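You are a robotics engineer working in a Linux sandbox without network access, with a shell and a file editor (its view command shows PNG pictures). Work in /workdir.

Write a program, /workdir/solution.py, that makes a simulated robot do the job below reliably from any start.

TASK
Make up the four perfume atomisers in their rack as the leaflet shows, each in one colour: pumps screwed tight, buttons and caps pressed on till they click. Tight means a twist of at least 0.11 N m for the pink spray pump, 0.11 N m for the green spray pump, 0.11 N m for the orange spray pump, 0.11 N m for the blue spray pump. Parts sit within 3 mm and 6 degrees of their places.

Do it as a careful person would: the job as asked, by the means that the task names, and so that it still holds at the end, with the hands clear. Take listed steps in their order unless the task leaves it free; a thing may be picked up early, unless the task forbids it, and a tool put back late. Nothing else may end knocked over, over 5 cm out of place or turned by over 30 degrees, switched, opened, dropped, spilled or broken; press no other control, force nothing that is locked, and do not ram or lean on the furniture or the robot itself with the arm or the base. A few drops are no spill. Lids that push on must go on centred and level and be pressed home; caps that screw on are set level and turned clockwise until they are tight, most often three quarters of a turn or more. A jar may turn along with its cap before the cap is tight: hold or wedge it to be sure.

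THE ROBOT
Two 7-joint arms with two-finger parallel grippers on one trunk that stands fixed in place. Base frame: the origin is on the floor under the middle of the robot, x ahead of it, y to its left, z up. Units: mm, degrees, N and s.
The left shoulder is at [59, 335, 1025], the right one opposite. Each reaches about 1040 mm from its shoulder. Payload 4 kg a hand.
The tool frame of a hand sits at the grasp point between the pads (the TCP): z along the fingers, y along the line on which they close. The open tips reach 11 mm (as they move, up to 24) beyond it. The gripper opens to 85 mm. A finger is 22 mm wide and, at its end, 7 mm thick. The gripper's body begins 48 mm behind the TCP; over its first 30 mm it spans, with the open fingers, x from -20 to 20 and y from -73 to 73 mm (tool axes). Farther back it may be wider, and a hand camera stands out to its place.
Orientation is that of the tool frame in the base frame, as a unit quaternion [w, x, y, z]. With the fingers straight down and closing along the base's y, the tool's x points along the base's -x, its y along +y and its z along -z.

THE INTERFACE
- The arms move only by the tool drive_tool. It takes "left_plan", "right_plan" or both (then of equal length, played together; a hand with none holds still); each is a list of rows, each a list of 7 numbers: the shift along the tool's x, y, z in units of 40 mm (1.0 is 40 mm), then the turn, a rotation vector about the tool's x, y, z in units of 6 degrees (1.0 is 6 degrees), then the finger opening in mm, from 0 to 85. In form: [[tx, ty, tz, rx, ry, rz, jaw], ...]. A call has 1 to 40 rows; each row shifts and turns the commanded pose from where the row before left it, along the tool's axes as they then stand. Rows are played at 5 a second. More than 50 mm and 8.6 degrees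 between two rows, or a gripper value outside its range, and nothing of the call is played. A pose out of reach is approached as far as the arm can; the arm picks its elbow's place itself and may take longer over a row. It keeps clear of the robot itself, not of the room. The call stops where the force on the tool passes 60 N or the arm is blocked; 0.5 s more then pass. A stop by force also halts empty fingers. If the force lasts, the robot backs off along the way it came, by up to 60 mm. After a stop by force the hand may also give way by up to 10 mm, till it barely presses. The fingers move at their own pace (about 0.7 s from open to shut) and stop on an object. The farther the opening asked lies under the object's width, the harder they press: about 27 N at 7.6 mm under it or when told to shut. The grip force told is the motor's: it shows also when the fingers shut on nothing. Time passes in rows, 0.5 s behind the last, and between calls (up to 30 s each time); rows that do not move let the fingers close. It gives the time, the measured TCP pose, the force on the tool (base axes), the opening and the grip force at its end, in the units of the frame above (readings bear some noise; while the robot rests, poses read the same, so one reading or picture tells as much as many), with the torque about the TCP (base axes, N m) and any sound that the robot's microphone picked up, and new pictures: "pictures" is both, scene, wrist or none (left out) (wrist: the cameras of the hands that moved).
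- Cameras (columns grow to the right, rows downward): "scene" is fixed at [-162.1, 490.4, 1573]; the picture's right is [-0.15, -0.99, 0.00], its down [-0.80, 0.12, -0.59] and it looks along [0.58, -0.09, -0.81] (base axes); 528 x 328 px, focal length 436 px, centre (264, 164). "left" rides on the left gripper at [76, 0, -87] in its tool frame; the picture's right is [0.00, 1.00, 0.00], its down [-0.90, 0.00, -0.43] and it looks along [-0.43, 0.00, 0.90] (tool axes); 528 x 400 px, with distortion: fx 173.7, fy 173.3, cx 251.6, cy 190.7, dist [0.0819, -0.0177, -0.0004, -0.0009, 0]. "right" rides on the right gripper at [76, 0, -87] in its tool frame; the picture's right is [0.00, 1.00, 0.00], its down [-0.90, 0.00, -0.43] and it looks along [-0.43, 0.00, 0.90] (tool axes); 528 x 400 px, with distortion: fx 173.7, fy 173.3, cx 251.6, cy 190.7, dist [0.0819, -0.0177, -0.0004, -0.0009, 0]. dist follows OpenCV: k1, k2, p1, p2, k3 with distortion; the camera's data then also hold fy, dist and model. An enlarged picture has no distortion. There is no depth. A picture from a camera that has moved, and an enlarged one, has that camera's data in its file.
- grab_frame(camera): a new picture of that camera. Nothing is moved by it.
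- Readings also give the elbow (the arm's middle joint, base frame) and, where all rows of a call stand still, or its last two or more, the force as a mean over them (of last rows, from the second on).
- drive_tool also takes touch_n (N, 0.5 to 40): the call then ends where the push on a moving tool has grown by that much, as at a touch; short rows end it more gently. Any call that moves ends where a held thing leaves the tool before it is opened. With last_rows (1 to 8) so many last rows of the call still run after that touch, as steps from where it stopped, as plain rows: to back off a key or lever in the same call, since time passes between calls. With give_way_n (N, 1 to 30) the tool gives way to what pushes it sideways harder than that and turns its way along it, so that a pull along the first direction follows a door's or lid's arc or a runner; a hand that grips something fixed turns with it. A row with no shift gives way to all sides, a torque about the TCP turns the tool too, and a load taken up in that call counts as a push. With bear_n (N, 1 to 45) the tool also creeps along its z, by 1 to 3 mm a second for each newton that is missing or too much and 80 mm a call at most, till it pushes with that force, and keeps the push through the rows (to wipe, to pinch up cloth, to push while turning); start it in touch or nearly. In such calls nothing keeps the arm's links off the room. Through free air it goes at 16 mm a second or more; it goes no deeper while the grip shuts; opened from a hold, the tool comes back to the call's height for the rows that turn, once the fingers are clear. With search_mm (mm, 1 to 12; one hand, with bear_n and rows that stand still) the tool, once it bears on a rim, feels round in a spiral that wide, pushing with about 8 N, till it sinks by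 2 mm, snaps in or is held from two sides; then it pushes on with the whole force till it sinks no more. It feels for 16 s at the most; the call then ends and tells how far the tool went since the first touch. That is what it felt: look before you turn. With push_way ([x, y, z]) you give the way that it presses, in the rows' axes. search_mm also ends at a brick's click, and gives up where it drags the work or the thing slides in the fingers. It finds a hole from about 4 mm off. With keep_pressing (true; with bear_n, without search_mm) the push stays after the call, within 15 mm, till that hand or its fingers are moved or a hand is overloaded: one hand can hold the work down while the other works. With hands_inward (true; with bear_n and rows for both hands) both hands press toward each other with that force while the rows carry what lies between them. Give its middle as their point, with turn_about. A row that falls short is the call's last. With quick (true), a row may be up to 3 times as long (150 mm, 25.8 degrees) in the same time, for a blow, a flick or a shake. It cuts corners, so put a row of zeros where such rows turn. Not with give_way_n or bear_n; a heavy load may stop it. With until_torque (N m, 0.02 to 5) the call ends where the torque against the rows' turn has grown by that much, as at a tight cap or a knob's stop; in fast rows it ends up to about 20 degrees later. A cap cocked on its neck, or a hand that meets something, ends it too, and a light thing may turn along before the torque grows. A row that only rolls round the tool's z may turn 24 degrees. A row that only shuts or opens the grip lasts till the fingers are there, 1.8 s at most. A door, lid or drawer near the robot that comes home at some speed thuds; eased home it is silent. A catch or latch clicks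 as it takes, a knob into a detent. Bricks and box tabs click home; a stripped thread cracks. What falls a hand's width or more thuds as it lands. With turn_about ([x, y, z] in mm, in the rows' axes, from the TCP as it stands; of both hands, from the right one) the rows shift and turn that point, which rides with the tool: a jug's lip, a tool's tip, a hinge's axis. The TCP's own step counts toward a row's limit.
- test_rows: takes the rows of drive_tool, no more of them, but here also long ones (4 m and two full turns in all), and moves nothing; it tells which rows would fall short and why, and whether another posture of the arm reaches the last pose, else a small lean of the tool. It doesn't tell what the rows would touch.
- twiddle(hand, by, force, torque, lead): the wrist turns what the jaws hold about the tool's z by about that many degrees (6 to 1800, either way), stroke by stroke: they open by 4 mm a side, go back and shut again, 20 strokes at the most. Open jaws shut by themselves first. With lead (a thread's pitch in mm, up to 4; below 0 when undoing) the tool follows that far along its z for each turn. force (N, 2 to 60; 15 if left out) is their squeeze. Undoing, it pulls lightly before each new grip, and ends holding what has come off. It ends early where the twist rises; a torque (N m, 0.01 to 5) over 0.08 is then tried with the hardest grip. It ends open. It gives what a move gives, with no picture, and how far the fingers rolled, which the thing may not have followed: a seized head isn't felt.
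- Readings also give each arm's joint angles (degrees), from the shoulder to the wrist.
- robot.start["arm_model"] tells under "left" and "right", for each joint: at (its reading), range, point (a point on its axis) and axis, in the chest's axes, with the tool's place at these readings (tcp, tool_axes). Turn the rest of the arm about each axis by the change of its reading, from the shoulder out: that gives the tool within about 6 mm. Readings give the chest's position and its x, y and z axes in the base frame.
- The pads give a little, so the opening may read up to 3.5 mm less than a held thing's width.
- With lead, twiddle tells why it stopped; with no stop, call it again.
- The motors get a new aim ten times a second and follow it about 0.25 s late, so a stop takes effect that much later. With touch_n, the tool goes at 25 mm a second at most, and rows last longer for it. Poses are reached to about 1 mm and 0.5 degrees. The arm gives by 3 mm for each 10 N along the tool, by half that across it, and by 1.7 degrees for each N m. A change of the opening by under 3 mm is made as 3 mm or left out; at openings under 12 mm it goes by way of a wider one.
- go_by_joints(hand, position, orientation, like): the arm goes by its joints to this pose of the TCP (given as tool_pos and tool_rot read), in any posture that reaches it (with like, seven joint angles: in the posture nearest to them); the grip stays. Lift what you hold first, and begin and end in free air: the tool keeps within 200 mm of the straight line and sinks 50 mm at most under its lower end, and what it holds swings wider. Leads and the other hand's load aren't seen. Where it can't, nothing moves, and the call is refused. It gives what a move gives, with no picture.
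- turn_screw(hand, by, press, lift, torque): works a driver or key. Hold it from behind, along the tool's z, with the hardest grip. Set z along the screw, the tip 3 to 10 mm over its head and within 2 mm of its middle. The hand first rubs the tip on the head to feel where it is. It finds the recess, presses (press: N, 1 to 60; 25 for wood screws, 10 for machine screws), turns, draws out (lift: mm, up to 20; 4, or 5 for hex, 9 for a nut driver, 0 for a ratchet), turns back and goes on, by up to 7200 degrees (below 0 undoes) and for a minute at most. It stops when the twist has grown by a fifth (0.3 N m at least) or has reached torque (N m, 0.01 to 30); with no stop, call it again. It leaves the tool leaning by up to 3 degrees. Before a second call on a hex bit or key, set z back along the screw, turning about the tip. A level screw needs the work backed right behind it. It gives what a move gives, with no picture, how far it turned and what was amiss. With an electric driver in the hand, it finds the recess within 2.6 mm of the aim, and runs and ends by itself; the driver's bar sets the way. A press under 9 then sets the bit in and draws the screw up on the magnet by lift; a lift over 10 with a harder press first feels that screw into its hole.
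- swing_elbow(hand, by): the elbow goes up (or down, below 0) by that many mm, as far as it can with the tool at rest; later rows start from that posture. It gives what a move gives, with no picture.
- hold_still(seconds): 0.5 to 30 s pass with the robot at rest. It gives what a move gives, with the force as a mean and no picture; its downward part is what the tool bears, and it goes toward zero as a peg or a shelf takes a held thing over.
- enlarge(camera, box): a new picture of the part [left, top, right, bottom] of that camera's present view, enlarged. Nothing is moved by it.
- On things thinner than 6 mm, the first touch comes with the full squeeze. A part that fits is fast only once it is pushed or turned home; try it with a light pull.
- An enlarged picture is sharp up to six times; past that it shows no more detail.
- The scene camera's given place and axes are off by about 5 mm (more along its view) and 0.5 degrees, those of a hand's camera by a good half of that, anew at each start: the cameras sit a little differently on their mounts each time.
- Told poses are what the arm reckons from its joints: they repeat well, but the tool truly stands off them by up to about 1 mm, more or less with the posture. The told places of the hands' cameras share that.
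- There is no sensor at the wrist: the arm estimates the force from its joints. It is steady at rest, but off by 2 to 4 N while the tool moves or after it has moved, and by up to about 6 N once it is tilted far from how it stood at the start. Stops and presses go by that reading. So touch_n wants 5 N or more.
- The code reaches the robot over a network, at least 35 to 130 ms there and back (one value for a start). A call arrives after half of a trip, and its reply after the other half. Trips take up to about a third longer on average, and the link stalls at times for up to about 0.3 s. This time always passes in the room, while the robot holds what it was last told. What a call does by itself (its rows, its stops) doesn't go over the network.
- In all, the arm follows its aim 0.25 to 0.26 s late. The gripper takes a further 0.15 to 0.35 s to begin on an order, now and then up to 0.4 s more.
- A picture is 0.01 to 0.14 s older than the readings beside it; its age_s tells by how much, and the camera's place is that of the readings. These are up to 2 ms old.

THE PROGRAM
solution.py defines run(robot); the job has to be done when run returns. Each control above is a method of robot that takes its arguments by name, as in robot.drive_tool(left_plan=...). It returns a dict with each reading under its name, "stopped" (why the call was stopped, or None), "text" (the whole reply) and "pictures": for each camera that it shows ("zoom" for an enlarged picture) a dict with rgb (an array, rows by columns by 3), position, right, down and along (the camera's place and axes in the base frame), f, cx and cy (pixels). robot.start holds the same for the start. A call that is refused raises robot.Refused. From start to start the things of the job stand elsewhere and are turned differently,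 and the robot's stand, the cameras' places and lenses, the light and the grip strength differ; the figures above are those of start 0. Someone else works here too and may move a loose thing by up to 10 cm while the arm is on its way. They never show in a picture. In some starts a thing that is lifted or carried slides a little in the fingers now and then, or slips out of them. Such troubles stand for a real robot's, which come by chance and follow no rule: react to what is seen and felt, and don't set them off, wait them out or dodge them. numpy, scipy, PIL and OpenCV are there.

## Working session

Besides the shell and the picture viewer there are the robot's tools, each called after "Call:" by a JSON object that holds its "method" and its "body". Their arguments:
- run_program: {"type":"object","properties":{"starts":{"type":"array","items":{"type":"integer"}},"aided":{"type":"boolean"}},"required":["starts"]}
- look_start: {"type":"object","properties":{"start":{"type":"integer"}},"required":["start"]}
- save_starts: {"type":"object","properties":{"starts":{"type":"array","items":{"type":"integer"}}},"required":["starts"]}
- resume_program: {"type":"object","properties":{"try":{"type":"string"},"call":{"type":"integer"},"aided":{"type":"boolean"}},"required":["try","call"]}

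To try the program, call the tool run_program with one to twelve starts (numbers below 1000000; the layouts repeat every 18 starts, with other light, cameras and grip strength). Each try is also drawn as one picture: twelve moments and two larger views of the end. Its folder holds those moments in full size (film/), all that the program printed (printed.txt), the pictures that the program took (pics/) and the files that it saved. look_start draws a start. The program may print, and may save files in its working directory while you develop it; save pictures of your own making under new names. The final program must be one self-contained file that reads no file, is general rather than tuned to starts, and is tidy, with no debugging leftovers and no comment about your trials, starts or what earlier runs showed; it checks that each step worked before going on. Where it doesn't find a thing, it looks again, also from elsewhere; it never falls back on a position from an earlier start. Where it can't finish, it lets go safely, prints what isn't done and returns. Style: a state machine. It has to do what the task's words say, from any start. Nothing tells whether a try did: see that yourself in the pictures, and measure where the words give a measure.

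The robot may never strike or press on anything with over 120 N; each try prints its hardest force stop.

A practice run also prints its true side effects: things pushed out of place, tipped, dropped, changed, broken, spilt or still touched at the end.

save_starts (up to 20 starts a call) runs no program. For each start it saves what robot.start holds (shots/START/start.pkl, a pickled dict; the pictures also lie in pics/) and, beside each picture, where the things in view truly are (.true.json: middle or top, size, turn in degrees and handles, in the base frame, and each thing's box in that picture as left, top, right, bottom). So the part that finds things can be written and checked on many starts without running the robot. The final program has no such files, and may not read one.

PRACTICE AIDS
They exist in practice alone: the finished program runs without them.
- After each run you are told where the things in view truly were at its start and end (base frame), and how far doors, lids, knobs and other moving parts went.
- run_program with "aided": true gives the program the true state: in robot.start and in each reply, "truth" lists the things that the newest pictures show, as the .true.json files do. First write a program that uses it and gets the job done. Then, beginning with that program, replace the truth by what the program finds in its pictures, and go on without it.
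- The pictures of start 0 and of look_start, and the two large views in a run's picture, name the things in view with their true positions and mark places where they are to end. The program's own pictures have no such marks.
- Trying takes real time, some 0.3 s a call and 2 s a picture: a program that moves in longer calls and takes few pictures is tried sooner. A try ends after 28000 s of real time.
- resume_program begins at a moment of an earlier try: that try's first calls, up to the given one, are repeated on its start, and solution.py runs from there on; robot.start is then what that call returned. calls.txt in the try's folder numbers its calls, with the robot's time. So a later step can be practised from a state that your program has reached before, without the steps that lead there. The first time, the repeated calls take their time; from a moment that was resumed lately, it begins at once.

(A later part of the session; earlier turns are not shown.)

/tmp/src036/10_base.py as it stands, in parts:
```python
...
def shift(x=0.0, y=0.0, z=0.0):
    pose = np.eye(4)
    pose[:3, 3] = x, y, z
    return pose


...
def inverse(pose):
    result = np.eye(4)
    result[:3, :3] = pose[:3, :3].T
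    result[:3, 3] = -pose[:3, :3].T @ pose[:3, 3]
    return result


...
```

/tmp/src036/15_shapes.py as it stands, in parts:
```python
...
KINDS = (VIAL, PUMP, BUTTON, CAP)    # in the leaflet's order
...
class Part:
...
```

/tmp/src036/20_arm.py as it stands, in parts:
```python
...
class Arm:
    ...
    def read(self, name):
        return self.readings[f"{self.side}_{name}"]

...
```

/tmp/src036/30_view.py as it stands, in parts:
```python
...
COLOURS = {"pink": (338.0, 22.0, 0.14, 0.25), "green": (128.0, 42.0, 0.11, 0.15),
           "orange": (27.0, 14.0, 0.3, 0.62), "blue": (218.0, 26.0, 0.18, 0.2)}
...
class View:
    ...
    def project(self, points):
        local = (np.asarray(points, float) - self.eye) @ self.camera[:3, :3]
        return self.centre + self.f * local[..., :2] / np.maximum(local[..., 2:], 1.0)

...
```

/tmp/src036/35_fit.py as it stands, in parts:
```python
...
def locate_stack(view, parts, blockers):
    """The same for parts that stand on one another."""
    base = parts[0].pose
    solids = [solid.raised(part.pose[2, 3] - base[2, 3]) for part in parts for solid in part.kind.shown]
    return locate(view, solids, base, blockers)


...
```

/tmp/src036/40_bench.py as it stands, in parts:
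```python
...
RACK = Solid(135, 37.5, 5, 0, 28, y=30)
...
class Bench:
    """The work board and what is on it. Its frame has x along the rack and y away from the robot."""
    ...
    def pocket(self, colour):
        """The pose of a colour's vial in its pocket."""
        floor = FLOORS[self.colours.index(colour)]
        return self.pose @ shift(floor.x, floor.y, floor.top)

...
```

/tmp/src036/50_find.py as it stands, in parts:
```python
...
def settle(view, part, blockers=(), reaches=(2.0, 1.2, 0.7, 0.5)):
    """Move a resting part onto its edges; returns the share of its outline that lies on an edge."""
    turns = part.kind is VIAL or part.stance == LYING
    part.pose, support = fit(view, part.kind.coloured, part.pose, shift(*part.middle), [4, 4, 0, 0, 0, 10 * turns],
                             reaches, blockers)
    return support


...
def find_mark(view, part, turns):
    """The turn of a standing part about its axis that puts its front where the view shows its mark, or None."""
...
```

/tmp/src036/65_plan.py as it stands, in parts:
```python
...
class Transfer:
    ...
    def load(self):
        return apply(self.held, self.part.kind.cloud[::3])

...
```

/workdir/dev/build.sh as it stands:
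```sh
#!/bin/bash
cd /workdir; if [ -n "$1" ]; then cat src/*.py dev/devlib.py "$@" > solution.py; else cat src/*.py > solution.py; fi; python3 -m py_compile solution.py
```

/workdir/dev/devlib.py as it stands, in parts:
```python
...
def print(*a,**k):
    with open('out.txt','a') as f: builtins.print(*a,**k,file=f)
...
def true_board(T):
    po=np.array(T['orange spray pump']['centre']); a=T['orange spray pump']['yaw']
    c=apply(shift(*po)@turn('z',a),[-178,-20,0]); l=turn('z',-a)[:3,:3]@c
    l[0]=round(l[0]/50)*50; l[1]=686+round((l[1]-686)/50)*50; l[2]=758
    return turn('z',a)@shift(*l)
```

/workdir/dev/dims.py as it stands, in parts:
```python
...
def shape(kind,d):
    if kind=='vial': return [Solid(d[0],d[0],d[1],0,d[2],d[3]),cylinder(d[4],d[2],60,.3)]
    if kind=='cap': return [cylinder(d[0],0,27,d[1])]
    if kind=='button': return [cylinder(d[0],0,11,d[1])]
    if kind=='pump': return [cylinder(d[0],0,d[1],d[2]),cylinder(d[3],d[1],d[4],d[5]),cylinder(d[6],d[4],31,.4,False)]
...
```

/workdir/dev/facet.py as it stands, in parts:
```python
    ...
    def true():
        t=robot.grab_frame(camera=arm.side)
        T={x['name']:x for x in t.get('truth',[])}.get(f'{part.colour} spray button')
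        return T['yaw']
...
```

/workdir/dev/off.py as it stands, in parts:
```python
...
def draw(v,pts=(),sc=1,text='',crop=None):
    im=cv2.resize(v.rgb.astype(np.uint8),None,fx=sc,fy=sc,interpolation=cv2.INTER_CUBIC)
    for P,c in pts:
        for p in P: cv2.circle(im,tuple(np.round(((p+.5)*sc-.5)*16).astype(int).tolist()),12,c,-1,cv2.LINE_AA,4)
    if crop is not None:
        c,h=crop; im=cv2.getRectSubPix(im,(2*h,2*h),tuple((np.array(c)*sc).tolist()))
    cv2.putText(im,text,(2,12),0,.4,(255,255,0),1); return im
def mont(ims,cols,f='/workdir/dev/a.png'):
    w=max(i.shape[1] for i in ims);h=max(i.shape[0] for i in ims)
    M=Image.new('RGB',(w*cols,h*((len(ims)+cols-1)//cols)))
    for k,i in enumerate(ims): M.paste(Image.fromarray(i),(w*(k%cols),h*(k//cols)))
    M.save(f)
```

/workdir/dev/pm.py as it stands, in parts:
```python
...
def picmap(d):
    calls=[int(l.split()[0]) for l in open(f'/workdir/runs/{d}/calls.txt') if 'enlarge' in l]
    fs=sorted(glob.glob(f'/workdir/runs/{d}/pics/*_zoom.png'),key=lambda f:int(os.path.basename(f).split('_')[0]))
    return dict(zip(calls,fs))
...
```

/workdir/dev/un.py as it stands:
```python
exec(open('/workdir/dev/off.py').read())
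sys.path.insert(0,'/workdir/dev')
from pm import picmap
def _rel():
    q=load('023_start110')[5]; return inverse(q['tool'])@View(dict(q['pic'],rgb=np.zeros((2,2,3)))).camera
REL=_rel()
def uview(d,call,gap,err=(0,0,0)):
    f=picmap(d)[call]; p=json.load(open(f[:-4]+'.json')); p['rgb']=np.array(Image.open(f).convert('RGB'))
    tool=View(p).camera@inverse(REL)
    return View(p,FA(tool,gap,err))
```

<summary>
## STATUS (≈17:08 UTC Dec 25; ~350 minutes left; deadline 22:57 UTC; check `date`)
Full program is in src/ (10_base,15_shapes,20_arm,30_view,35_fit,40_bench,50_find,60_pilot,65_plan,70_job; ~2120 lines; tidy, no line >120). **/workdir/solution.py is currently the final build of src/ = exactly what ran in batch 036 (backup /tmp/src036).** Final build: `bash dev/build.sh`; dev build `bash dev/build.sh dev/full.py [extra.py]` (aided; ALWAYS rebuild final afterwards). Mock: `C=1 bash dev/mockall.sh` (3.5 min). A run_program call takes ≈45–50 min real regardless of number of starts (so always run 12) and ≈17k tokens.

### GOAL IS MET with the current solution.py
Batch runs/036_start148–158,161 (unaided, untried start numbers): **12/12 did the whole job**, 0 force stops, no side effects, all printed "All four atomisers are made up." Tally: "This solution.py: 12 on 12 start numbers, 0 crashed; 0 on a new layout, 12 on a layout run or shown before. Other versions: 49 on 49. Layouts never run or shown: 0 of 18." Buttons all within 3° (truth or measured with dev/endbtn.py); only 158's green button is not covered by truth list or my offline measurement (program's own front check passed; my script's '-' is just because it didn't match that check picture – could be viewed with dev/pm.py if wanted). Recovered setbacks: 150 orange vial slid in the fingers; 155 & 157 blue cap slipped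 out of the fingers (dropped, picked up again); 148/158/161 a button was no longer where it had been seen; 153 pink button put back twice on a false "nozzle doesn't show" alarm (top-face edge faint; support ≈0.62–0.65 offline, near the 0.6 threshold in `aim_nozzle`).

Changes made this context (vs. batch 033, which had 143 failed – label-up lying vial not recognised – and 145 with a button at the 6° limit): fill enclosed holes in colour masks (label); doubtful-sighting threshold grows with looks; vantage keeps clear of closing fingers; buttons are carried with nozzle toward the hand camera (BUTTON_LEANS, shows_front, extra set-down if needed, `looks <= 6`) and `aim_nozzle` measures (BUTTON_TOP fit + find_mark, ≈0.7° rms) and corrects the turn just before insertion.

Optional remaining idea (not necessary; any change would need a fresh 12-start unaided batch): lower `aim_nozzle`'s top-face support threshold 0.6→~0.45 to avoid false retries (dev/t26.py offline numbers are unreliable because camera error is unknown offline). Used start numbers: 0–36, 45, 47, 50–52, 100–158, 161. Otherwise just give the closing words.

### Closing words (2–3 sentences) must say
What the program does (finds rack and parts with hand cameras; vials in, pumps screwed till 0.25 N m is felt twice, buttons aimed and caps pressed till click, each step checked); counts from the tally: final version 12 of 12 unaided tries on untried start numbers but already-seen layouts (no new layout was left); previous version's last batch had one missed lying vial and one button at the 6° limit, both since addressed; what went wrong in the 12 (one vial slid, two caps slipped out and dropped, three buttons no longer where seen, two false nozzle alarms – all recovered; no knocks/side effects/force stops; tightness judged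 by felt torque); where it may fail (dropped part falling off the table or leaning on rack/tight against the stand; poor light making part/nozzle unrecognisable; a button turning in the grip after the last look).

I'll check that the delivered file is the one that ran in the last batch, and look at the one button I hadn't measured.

```bash
cd /workdir; cp solution.py /tmp/sol_now.py; diff -r src /tmp/src036 && echo "src same as 036"; bash dev/build.sh; cmp solution.py /tmp/sol_now.py && echo "solution is the final build"; wc -l solution.py; python3 -m pyflakes solution.py 2>&1 | head; grep -nE "open\(|imwrite|np\.save|pickle|truth|TODO|debug|start [0-9]+|trial|earlier run" solution.py | head; ls runs | tail -14; cat dev/pm.py | head -40
```

```text
src same as 036
solution is the final build
2119 solution.py
python3.13: No module named pyflakes
035_start143
035_start145
036_start148
036_start149
036_start150
036_start151
036_start152
036_start153
036_start154
036_start155
036_start156
036_start157
036_start158
036_start161
import sys,glob,json,os
from PIL import Image,ImageDraw
def picmap(d):
    calls=[int(l.split()[0]) for l in open(f'/workdir/runs/{d}/calls.txt') if 'enlarge' in l]
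    fs=sorted(glob.glob(f'/workdir/runs/{d}/pics/*_zoom.png'),key=lambda f:int(os.path.basename(f).split('_')[0]))
    return dict(zip(calls,fs))
if __name__=='__main__':
    d=sys.argv[1]; M=picmap(d); ns=[int(x) for x in sys.argv[2:]]; cols=3 if len(ns)>4 else 2; W,H=(440,333) if cols==3 else (528,400)
    im=Image.new('RGB',(cols*W,((len(ns)+cols-1)//cols)*H))
    for k,n in enumerate(ns):
        p=Image.open(M[n]).convert('RGB').resize((W,H)); ImageDraw.Draw(p).text((4,4),str(n),fill='yellow'); im.paste(p,(k%cols*W,k//cols*H))
    im.save('/workdir/dev/a.png')
```

```bash
cd /workdir; for d in runs/036_*; do echo "== $d"; cat $d/printed.txt | cut -c1-200 | head -12; done; ls runs/036_start158; ls runs/036_start158/pics | tail -12
```

```text
== runs/036_start148
pink button, FACE: it is no longer where it was
All four atomisers are made up.
== runs/036_start149
All four atomisers are made up.
== runs/036_start150
orange vial, INSERT: it has slid in the fingers
All four atomisers are made up.
== runs/036_start151
All four atomisers are made up.
== runs/036_start152
All four atomisers are made up.
== runs/036_start153
pink button, INSERT: its nozzle doesn't show where it should
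pink button, INSERT: its nozzle doesn't show where it should
All four atomisers are made up.
== runs/036_start154
All four atomisers are made up.
== runs/036_start155
blue cap, INSERT: the right arm was stopped: stopped in row 4 (right hand): the held thing left the tool; the commanded pose is now the measured one
All four atomisers are made up.
== runs/036_start156
All four atomisers are made up.
== runs/036_start157
blue cap, INSERT: the right arm was stopped: stopped in row 5 (right hand): the held thing left the tool; the commanded pose is now the measured one
All four atomisers are made up.
== runs/036_start158
orange button, PICK: it is no longer where it was
All four atomisers are made up.
== runs/036_start161
green button, PICK: it is no longer where it was
All four atomisers are made up.
calls.txt
film
film.png
pics
printed.txt
solution.py
814_zoom.json
814_zoom.png
815_zoom.json
815_zoom.png
818_zoom.json
818_zoom.png
824_zoom.json
824_zoom.png
825_zoom.json
825_zoom.png
837_zoom.json
837_zoom.png
```

```bash
cd /workdir; for d in runs/036_*; do cmp $d/solution.py solution.py || echo DIFF $d; done; echo compared; cat dev/endbtn.py | head -70; python3 dev/endbtn.py 036_start158 2>&1 | tail -8
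```

```text
compared
exec(open('/workdir/dev/un.py').read())
from multiprocessing import Pool
def one(d):
    n=int(d.split('start')[1]); S=pickle.load(open(f'/workdir/shots/{n%18}/start.pkl','rb'))
    tj=json.load(open(glob.glob(f'/workdir/shots/{n%18}/pics/*scene.true.json')[0]))
    tj=tj if isinstance(tj,list) else tj['things']
    B=true_board({t['name']:t for t in tj}); b=Bench(B,list(COLOURS)); pm=picmap(d); out=[]; ims=[]
    for c in COLOURS:
        parts=[Part(c,k,b.pocket(c)@shift(z=k.seat)) for k in KINDS[:3]]; m=parts[2].middle
        for call,f in sorted(pm.items()):
            p=json.load(open(f[:-4]+'.json')); off=inverse(B)[:3,:3]@(np.array(p['position'])-m)
            if angle_between(off,[0,-120,160])<12 and np.linalg.norm(off)>180:
                v=uview(d,call,85)
                if np.linalg.norm(v.project(m)-[264,200])<70:
                    move,s=locate_stack(v,parts,[(RACK,B)]); seen=replace(parts[2],pose=move@parts[2].pose); settle(v,seen)
                    a=find_mark(v,seen,range(-20,21,4))
                    if a is not None or s>0.8:
                        out.append(None if a is None else round(float(a),1)); ims.append(draw(v,sc=1.5,crop=(v.project(seen.middle),60),text=f'{n} {out[-1]}')); break
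        else: out.append('-')
    return n,out,ims
with Pool(2) as P: R=P.map(one,[os.path.basename(d) for d in sorted(glob.glob('/workdir/runs/'+sys.argv[1]+'_*'))])
for n,o,_ in R: print(n,o)
mont([i for r in R for i in r[2]],8)
Traceback (most recent call last):
  File "/workdir/dev/endbtn.py", line 23, in <module>
    mont([i for r in R for i in r[2]],8)
    ~~~~^^^^^^^^^^^^^^^^^^^^^^^^^^^^^^^^
  File "<string>", line 37, in mont
ValueError: max() iterable argument is empty
```

View /workdir/runs/036_start158/film.png

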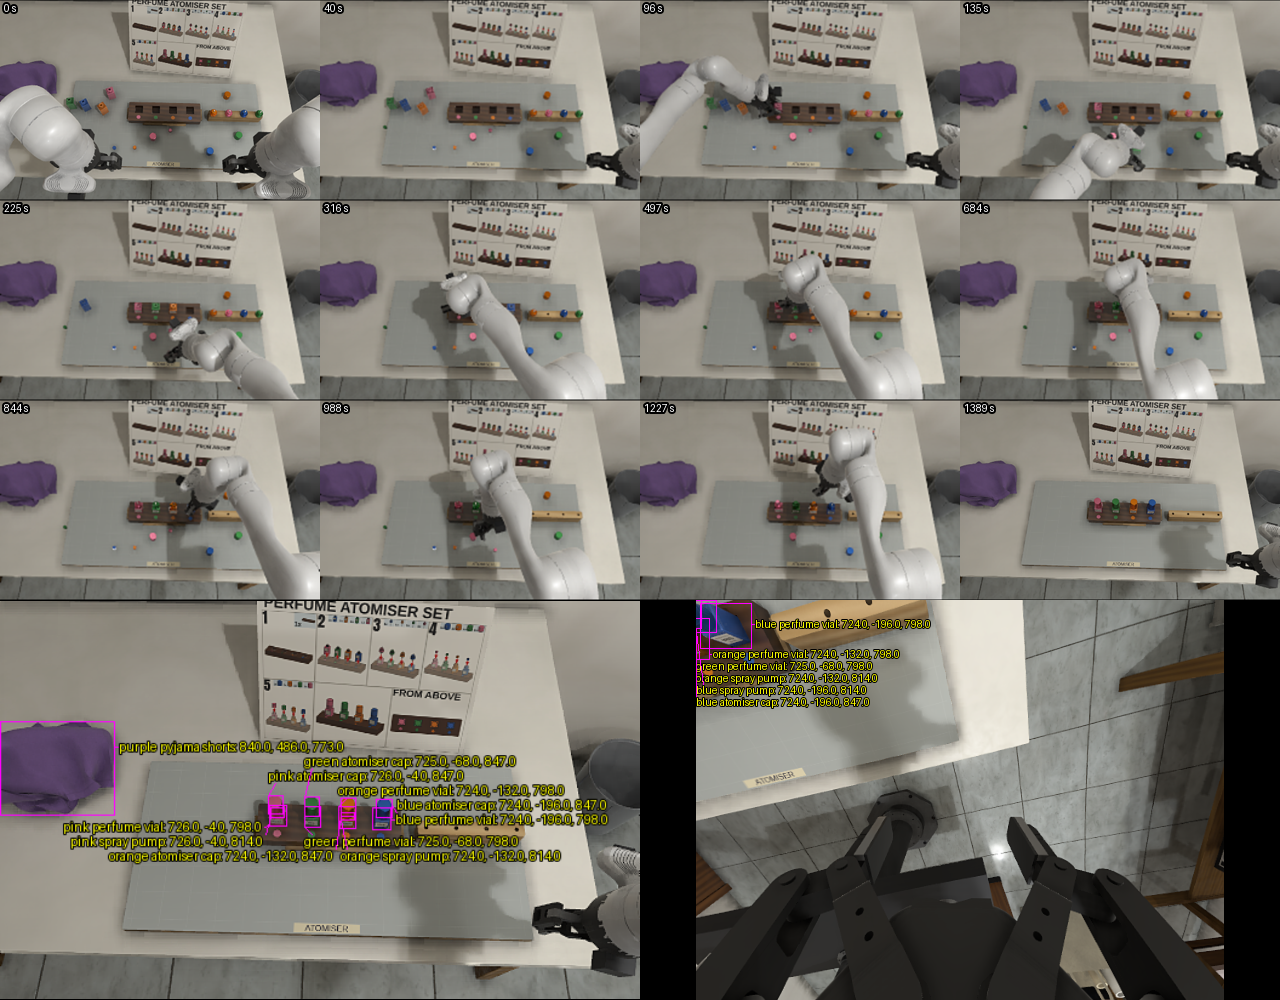

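The film of start 158 ends with four capped atomisers in the rack, the mat empty and the hands clear. The caps hide the buttons, so I'll measure the green one in the pictures taken before its cap went on.

```bash
cd /workdir; cat > dev/t27.py <<'E'
exec(open('/workdir/dev/un.py').read())
d='036_start158'; n=158
tj=json.load(open(glob.glob(f'/workdir/shots/{n%18}/pics/*scene.true.json')[0]))
tj=tj if isinstance(tj,list) else tj['things']
B=true_board({t['name']:t for t in tj}); b=Bench(B,list(COLOURS)); pm=picmap(d); ims=[]
c='green'
parts=[Part(c,k,b.pocket(c)@shift(z=k.seat)) for k in KINDS[:3]]; m=parts[2].middle
for call,f in sorted(pm.items()):
    p=json.load(open(f[:-4]+'.json')); off=inverse(B)[:3,:3]@(np.array(p['position'])-m)
    if off[1]<-40 and 120<np.linalg.norm(off)<330 and call>450:
        v=uview(d,call,85); px=v.project(m)
        if 40<px[0]<490 and 40<px[1]<360:
            move,s=locate_stack(v,parts,[(RACK,B)]); seen=replace(parts[2],pose=move@parts[2].pose); settle(v,seen)
            a=find_mark(v,seen,range(-20,21,4))
            print(call,off.round(),px.round(),round(float(s),2),a)
            ims.append(draw(v,sc=2,crop=(v.project(seen.middle),60),text=f'{call} {None if a is None else round(float(a),1)}'))
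mont(ims[:20],5)
E
python3 dev/t27.py 2>&1 | tail -30
```

```text
589 [-28. -57. 114.] [268. 262.] 0.33 None
591 [-47. -97.  92.] [287. 130.] 0.32 None
602 [   1. -121.  160.] [270. 188.] 0.4 None
728 [  -1. -120.  159.] [266. 184.] 0.31 None
```

View /workdir/dev/a.png

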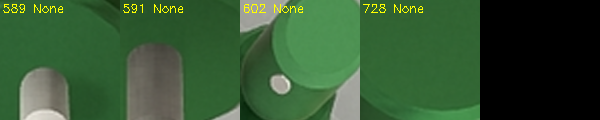

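These crops show the green pump's stem (calls 589 and 591), then the seated button with its nozzle (602), then the cap (728). My offline fit is off-centre on the button, so I'll look at picture 602 directly.

```bash
cd /workdir; cat > dev/t28.py <<'E'
exec(open('/workdir/dev/un.py').read())
d='036_start158'; n=158
tj=json.load(open(glob.glob(f'/workdir/shots/{n%18}/pics/*scene.true.json')[0]))
tj=tj if isinstance(tj,list) else tj['things']
B=true_board({t['name']:t for t in tj}); b=Bench(B,list(COLOURS)); pm=picmap(d); ims=[]
c='green'; call=602
best=None
for dx in (-4,-2,0,2,4):
  for dy in (-4,-2,0,2,4):
    B2=B@shift(x=dx,y=dy); b2=Bench(B2,list(COLOURS))
    parts=[Part(c,k,b2.pocket(c)@shift(z=k.seat)) for k in KINDS[:3]]
    v=uview(d,call,85)
    move,s=locate_stack(v,parts,[(RACK,B2)]); seen=replace(parts[2],pose=move@parts[2].pose); settle(v,seen)
    a=find_mark(v,seen,range(-20,21,4))
    if s>0.6: print(dx,dy,round(float(s),2),a)
    if best is None or s>best[0]: best=(s,a,v,seen)
s,a,v,seen=best
print('best',s,a)
mont([draw(v,sc=2,crop=(v.project(seen.middle),170),text=f'{call} {a}')],1)
E
python3 dev/t28.py 2>&1 | tail -30
```

```text
best 0.4023906886577606 None
```

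View /workdir/dev/a.png

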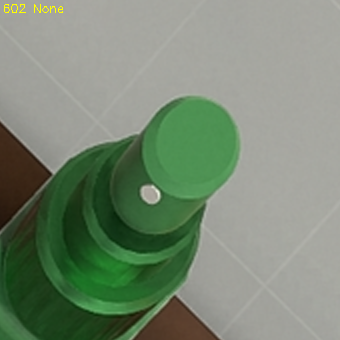

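Picture 602 shows the green button seated on its pump, with the nozzle facing the camera, which stands straight in front of the rack. My model fit doesn't lock on here, so I'll measure the nozzle's offset from the button's axis directly in the picture.

```bash
cd /workdir; cat > dev/t29.py <<'E'
exec(open('/workdir/dev/un.py').read())
d='036_start158'; n=158
tj=json.load(open(glob.glob(f'/workdir/shots/{n%18}/pics/*scene.true.json')[0]))
tj=tj if isinstance(tj,list) else tj['things']
B=true_board({t['name']:t for t in tj}); b=Bench(B,list(COLOURS)); pm=picmap(d)
f=pm[602]; p=json.load(open(f[:-4]+'.json')); im=cv2.cvtColor(cv2.imread(f),cv2.COLOR_BGR2RGB).astype(float)
print({k:p[k] for k in p if k in('f','cx','cy')}, im.shape)
R=np.array([p['right'],p['down'],p['along']]); C=np.array(p['position'])
def proj(X):
    q=R@(np.array(X)-C); return np.array([p['cx']+p['f']*q[0]/q[2],p['cy']+p['f']*q[1]/q[2]])
part=Part('green',KINDS[2],b.pocket('green')@shift(z=KINDS[2].seat)); m=part.middle
u=proj(m+[0,0,5])-proj(m-[0,0,5]); u/=np.linalg.norm(u); w=np.array([-u[1],u[0]])
c0=proj(m); yy,xx=np.mgrid[:im.shape[0],:im.shape[1]]
near=np.hypot(xx-c0[0],yy-c0[1])<60
green=(im[...,1]>im[...,0]*1.15)&(im[...,1]>im[...,2]*1.15)
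filled=cv2.morphologyEx(green.astype(np.uint8),cv2.MORPH_CLOSE,np.ones((25,25),np.uint8))>0
hole=(filled&~green&near&(im.min(2)>130)).astype(np.uint8)
k,lab,st,cen=cv2.connectedComponentsWithStats(hole); i=1+np.argmax(st[1:,4]); noz=cen[i]
al=(xx-noz[0])*u[0]+(yy-noz[1])*u[1]; ac=(xx-noz[0])*w[0]+(yy-noz[1])*w[1]
for lo,hi in((20,26),(26,32),(32,38)):
    s=green&(al>lo)&(al<hi)&(abs(ac)<45); a,z=ac[s].min(),ac[s].max()
    print('edges',round(a,1),round(z,1),'turn',round(np.degrees(np.arcsin((a+z)/(z-a))),1))
off=inverse(B)[:3,:3]@(C-m); print('camera bearing off the front',round(np.degrees(np.arctan2(off[0],-off[1])),1))
E
python3 dev/t29.py 2>&1 | tail; cmp solution.py runs/036_start158/solution.py && echo unchanged
```

```text
{'f': 573.3, 'cx': -34.9, 'cy': 590.4} (399, 528, 3)
edges -23.8 23.9 turn 0.2
edges -24.6 24.3 turn -0.3
edges -24.5 24.4 turn -0.1
camera bearing off the front 0.4
unchanged
```

`/workdir/solution.py` finds the rack and parts in its camera pictures, seats the vials, screws each pump until it feels 0.25 N m (0.11 is required), aims the nozzles and presses buttons and caps on until they click, checking each step.

It did the whole job in 12 of its 12 unaided tries (untried start numbers, but no new layout was left), with no force stops or reported side effects, recovering on the way from two caps that slipped out and dropped, one vial that slid in the fingers, three buttons no longer where they had been seen and two false nozzle alarms.

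It may fail if a dropped part leaves the table or lodges against the rack or pump stand, if a part or nozzle isn't recognised, or if a button turns in the grip after the last look; the previous version missed one lying vial and left one button at the 6° limit, and I changed the program for both.

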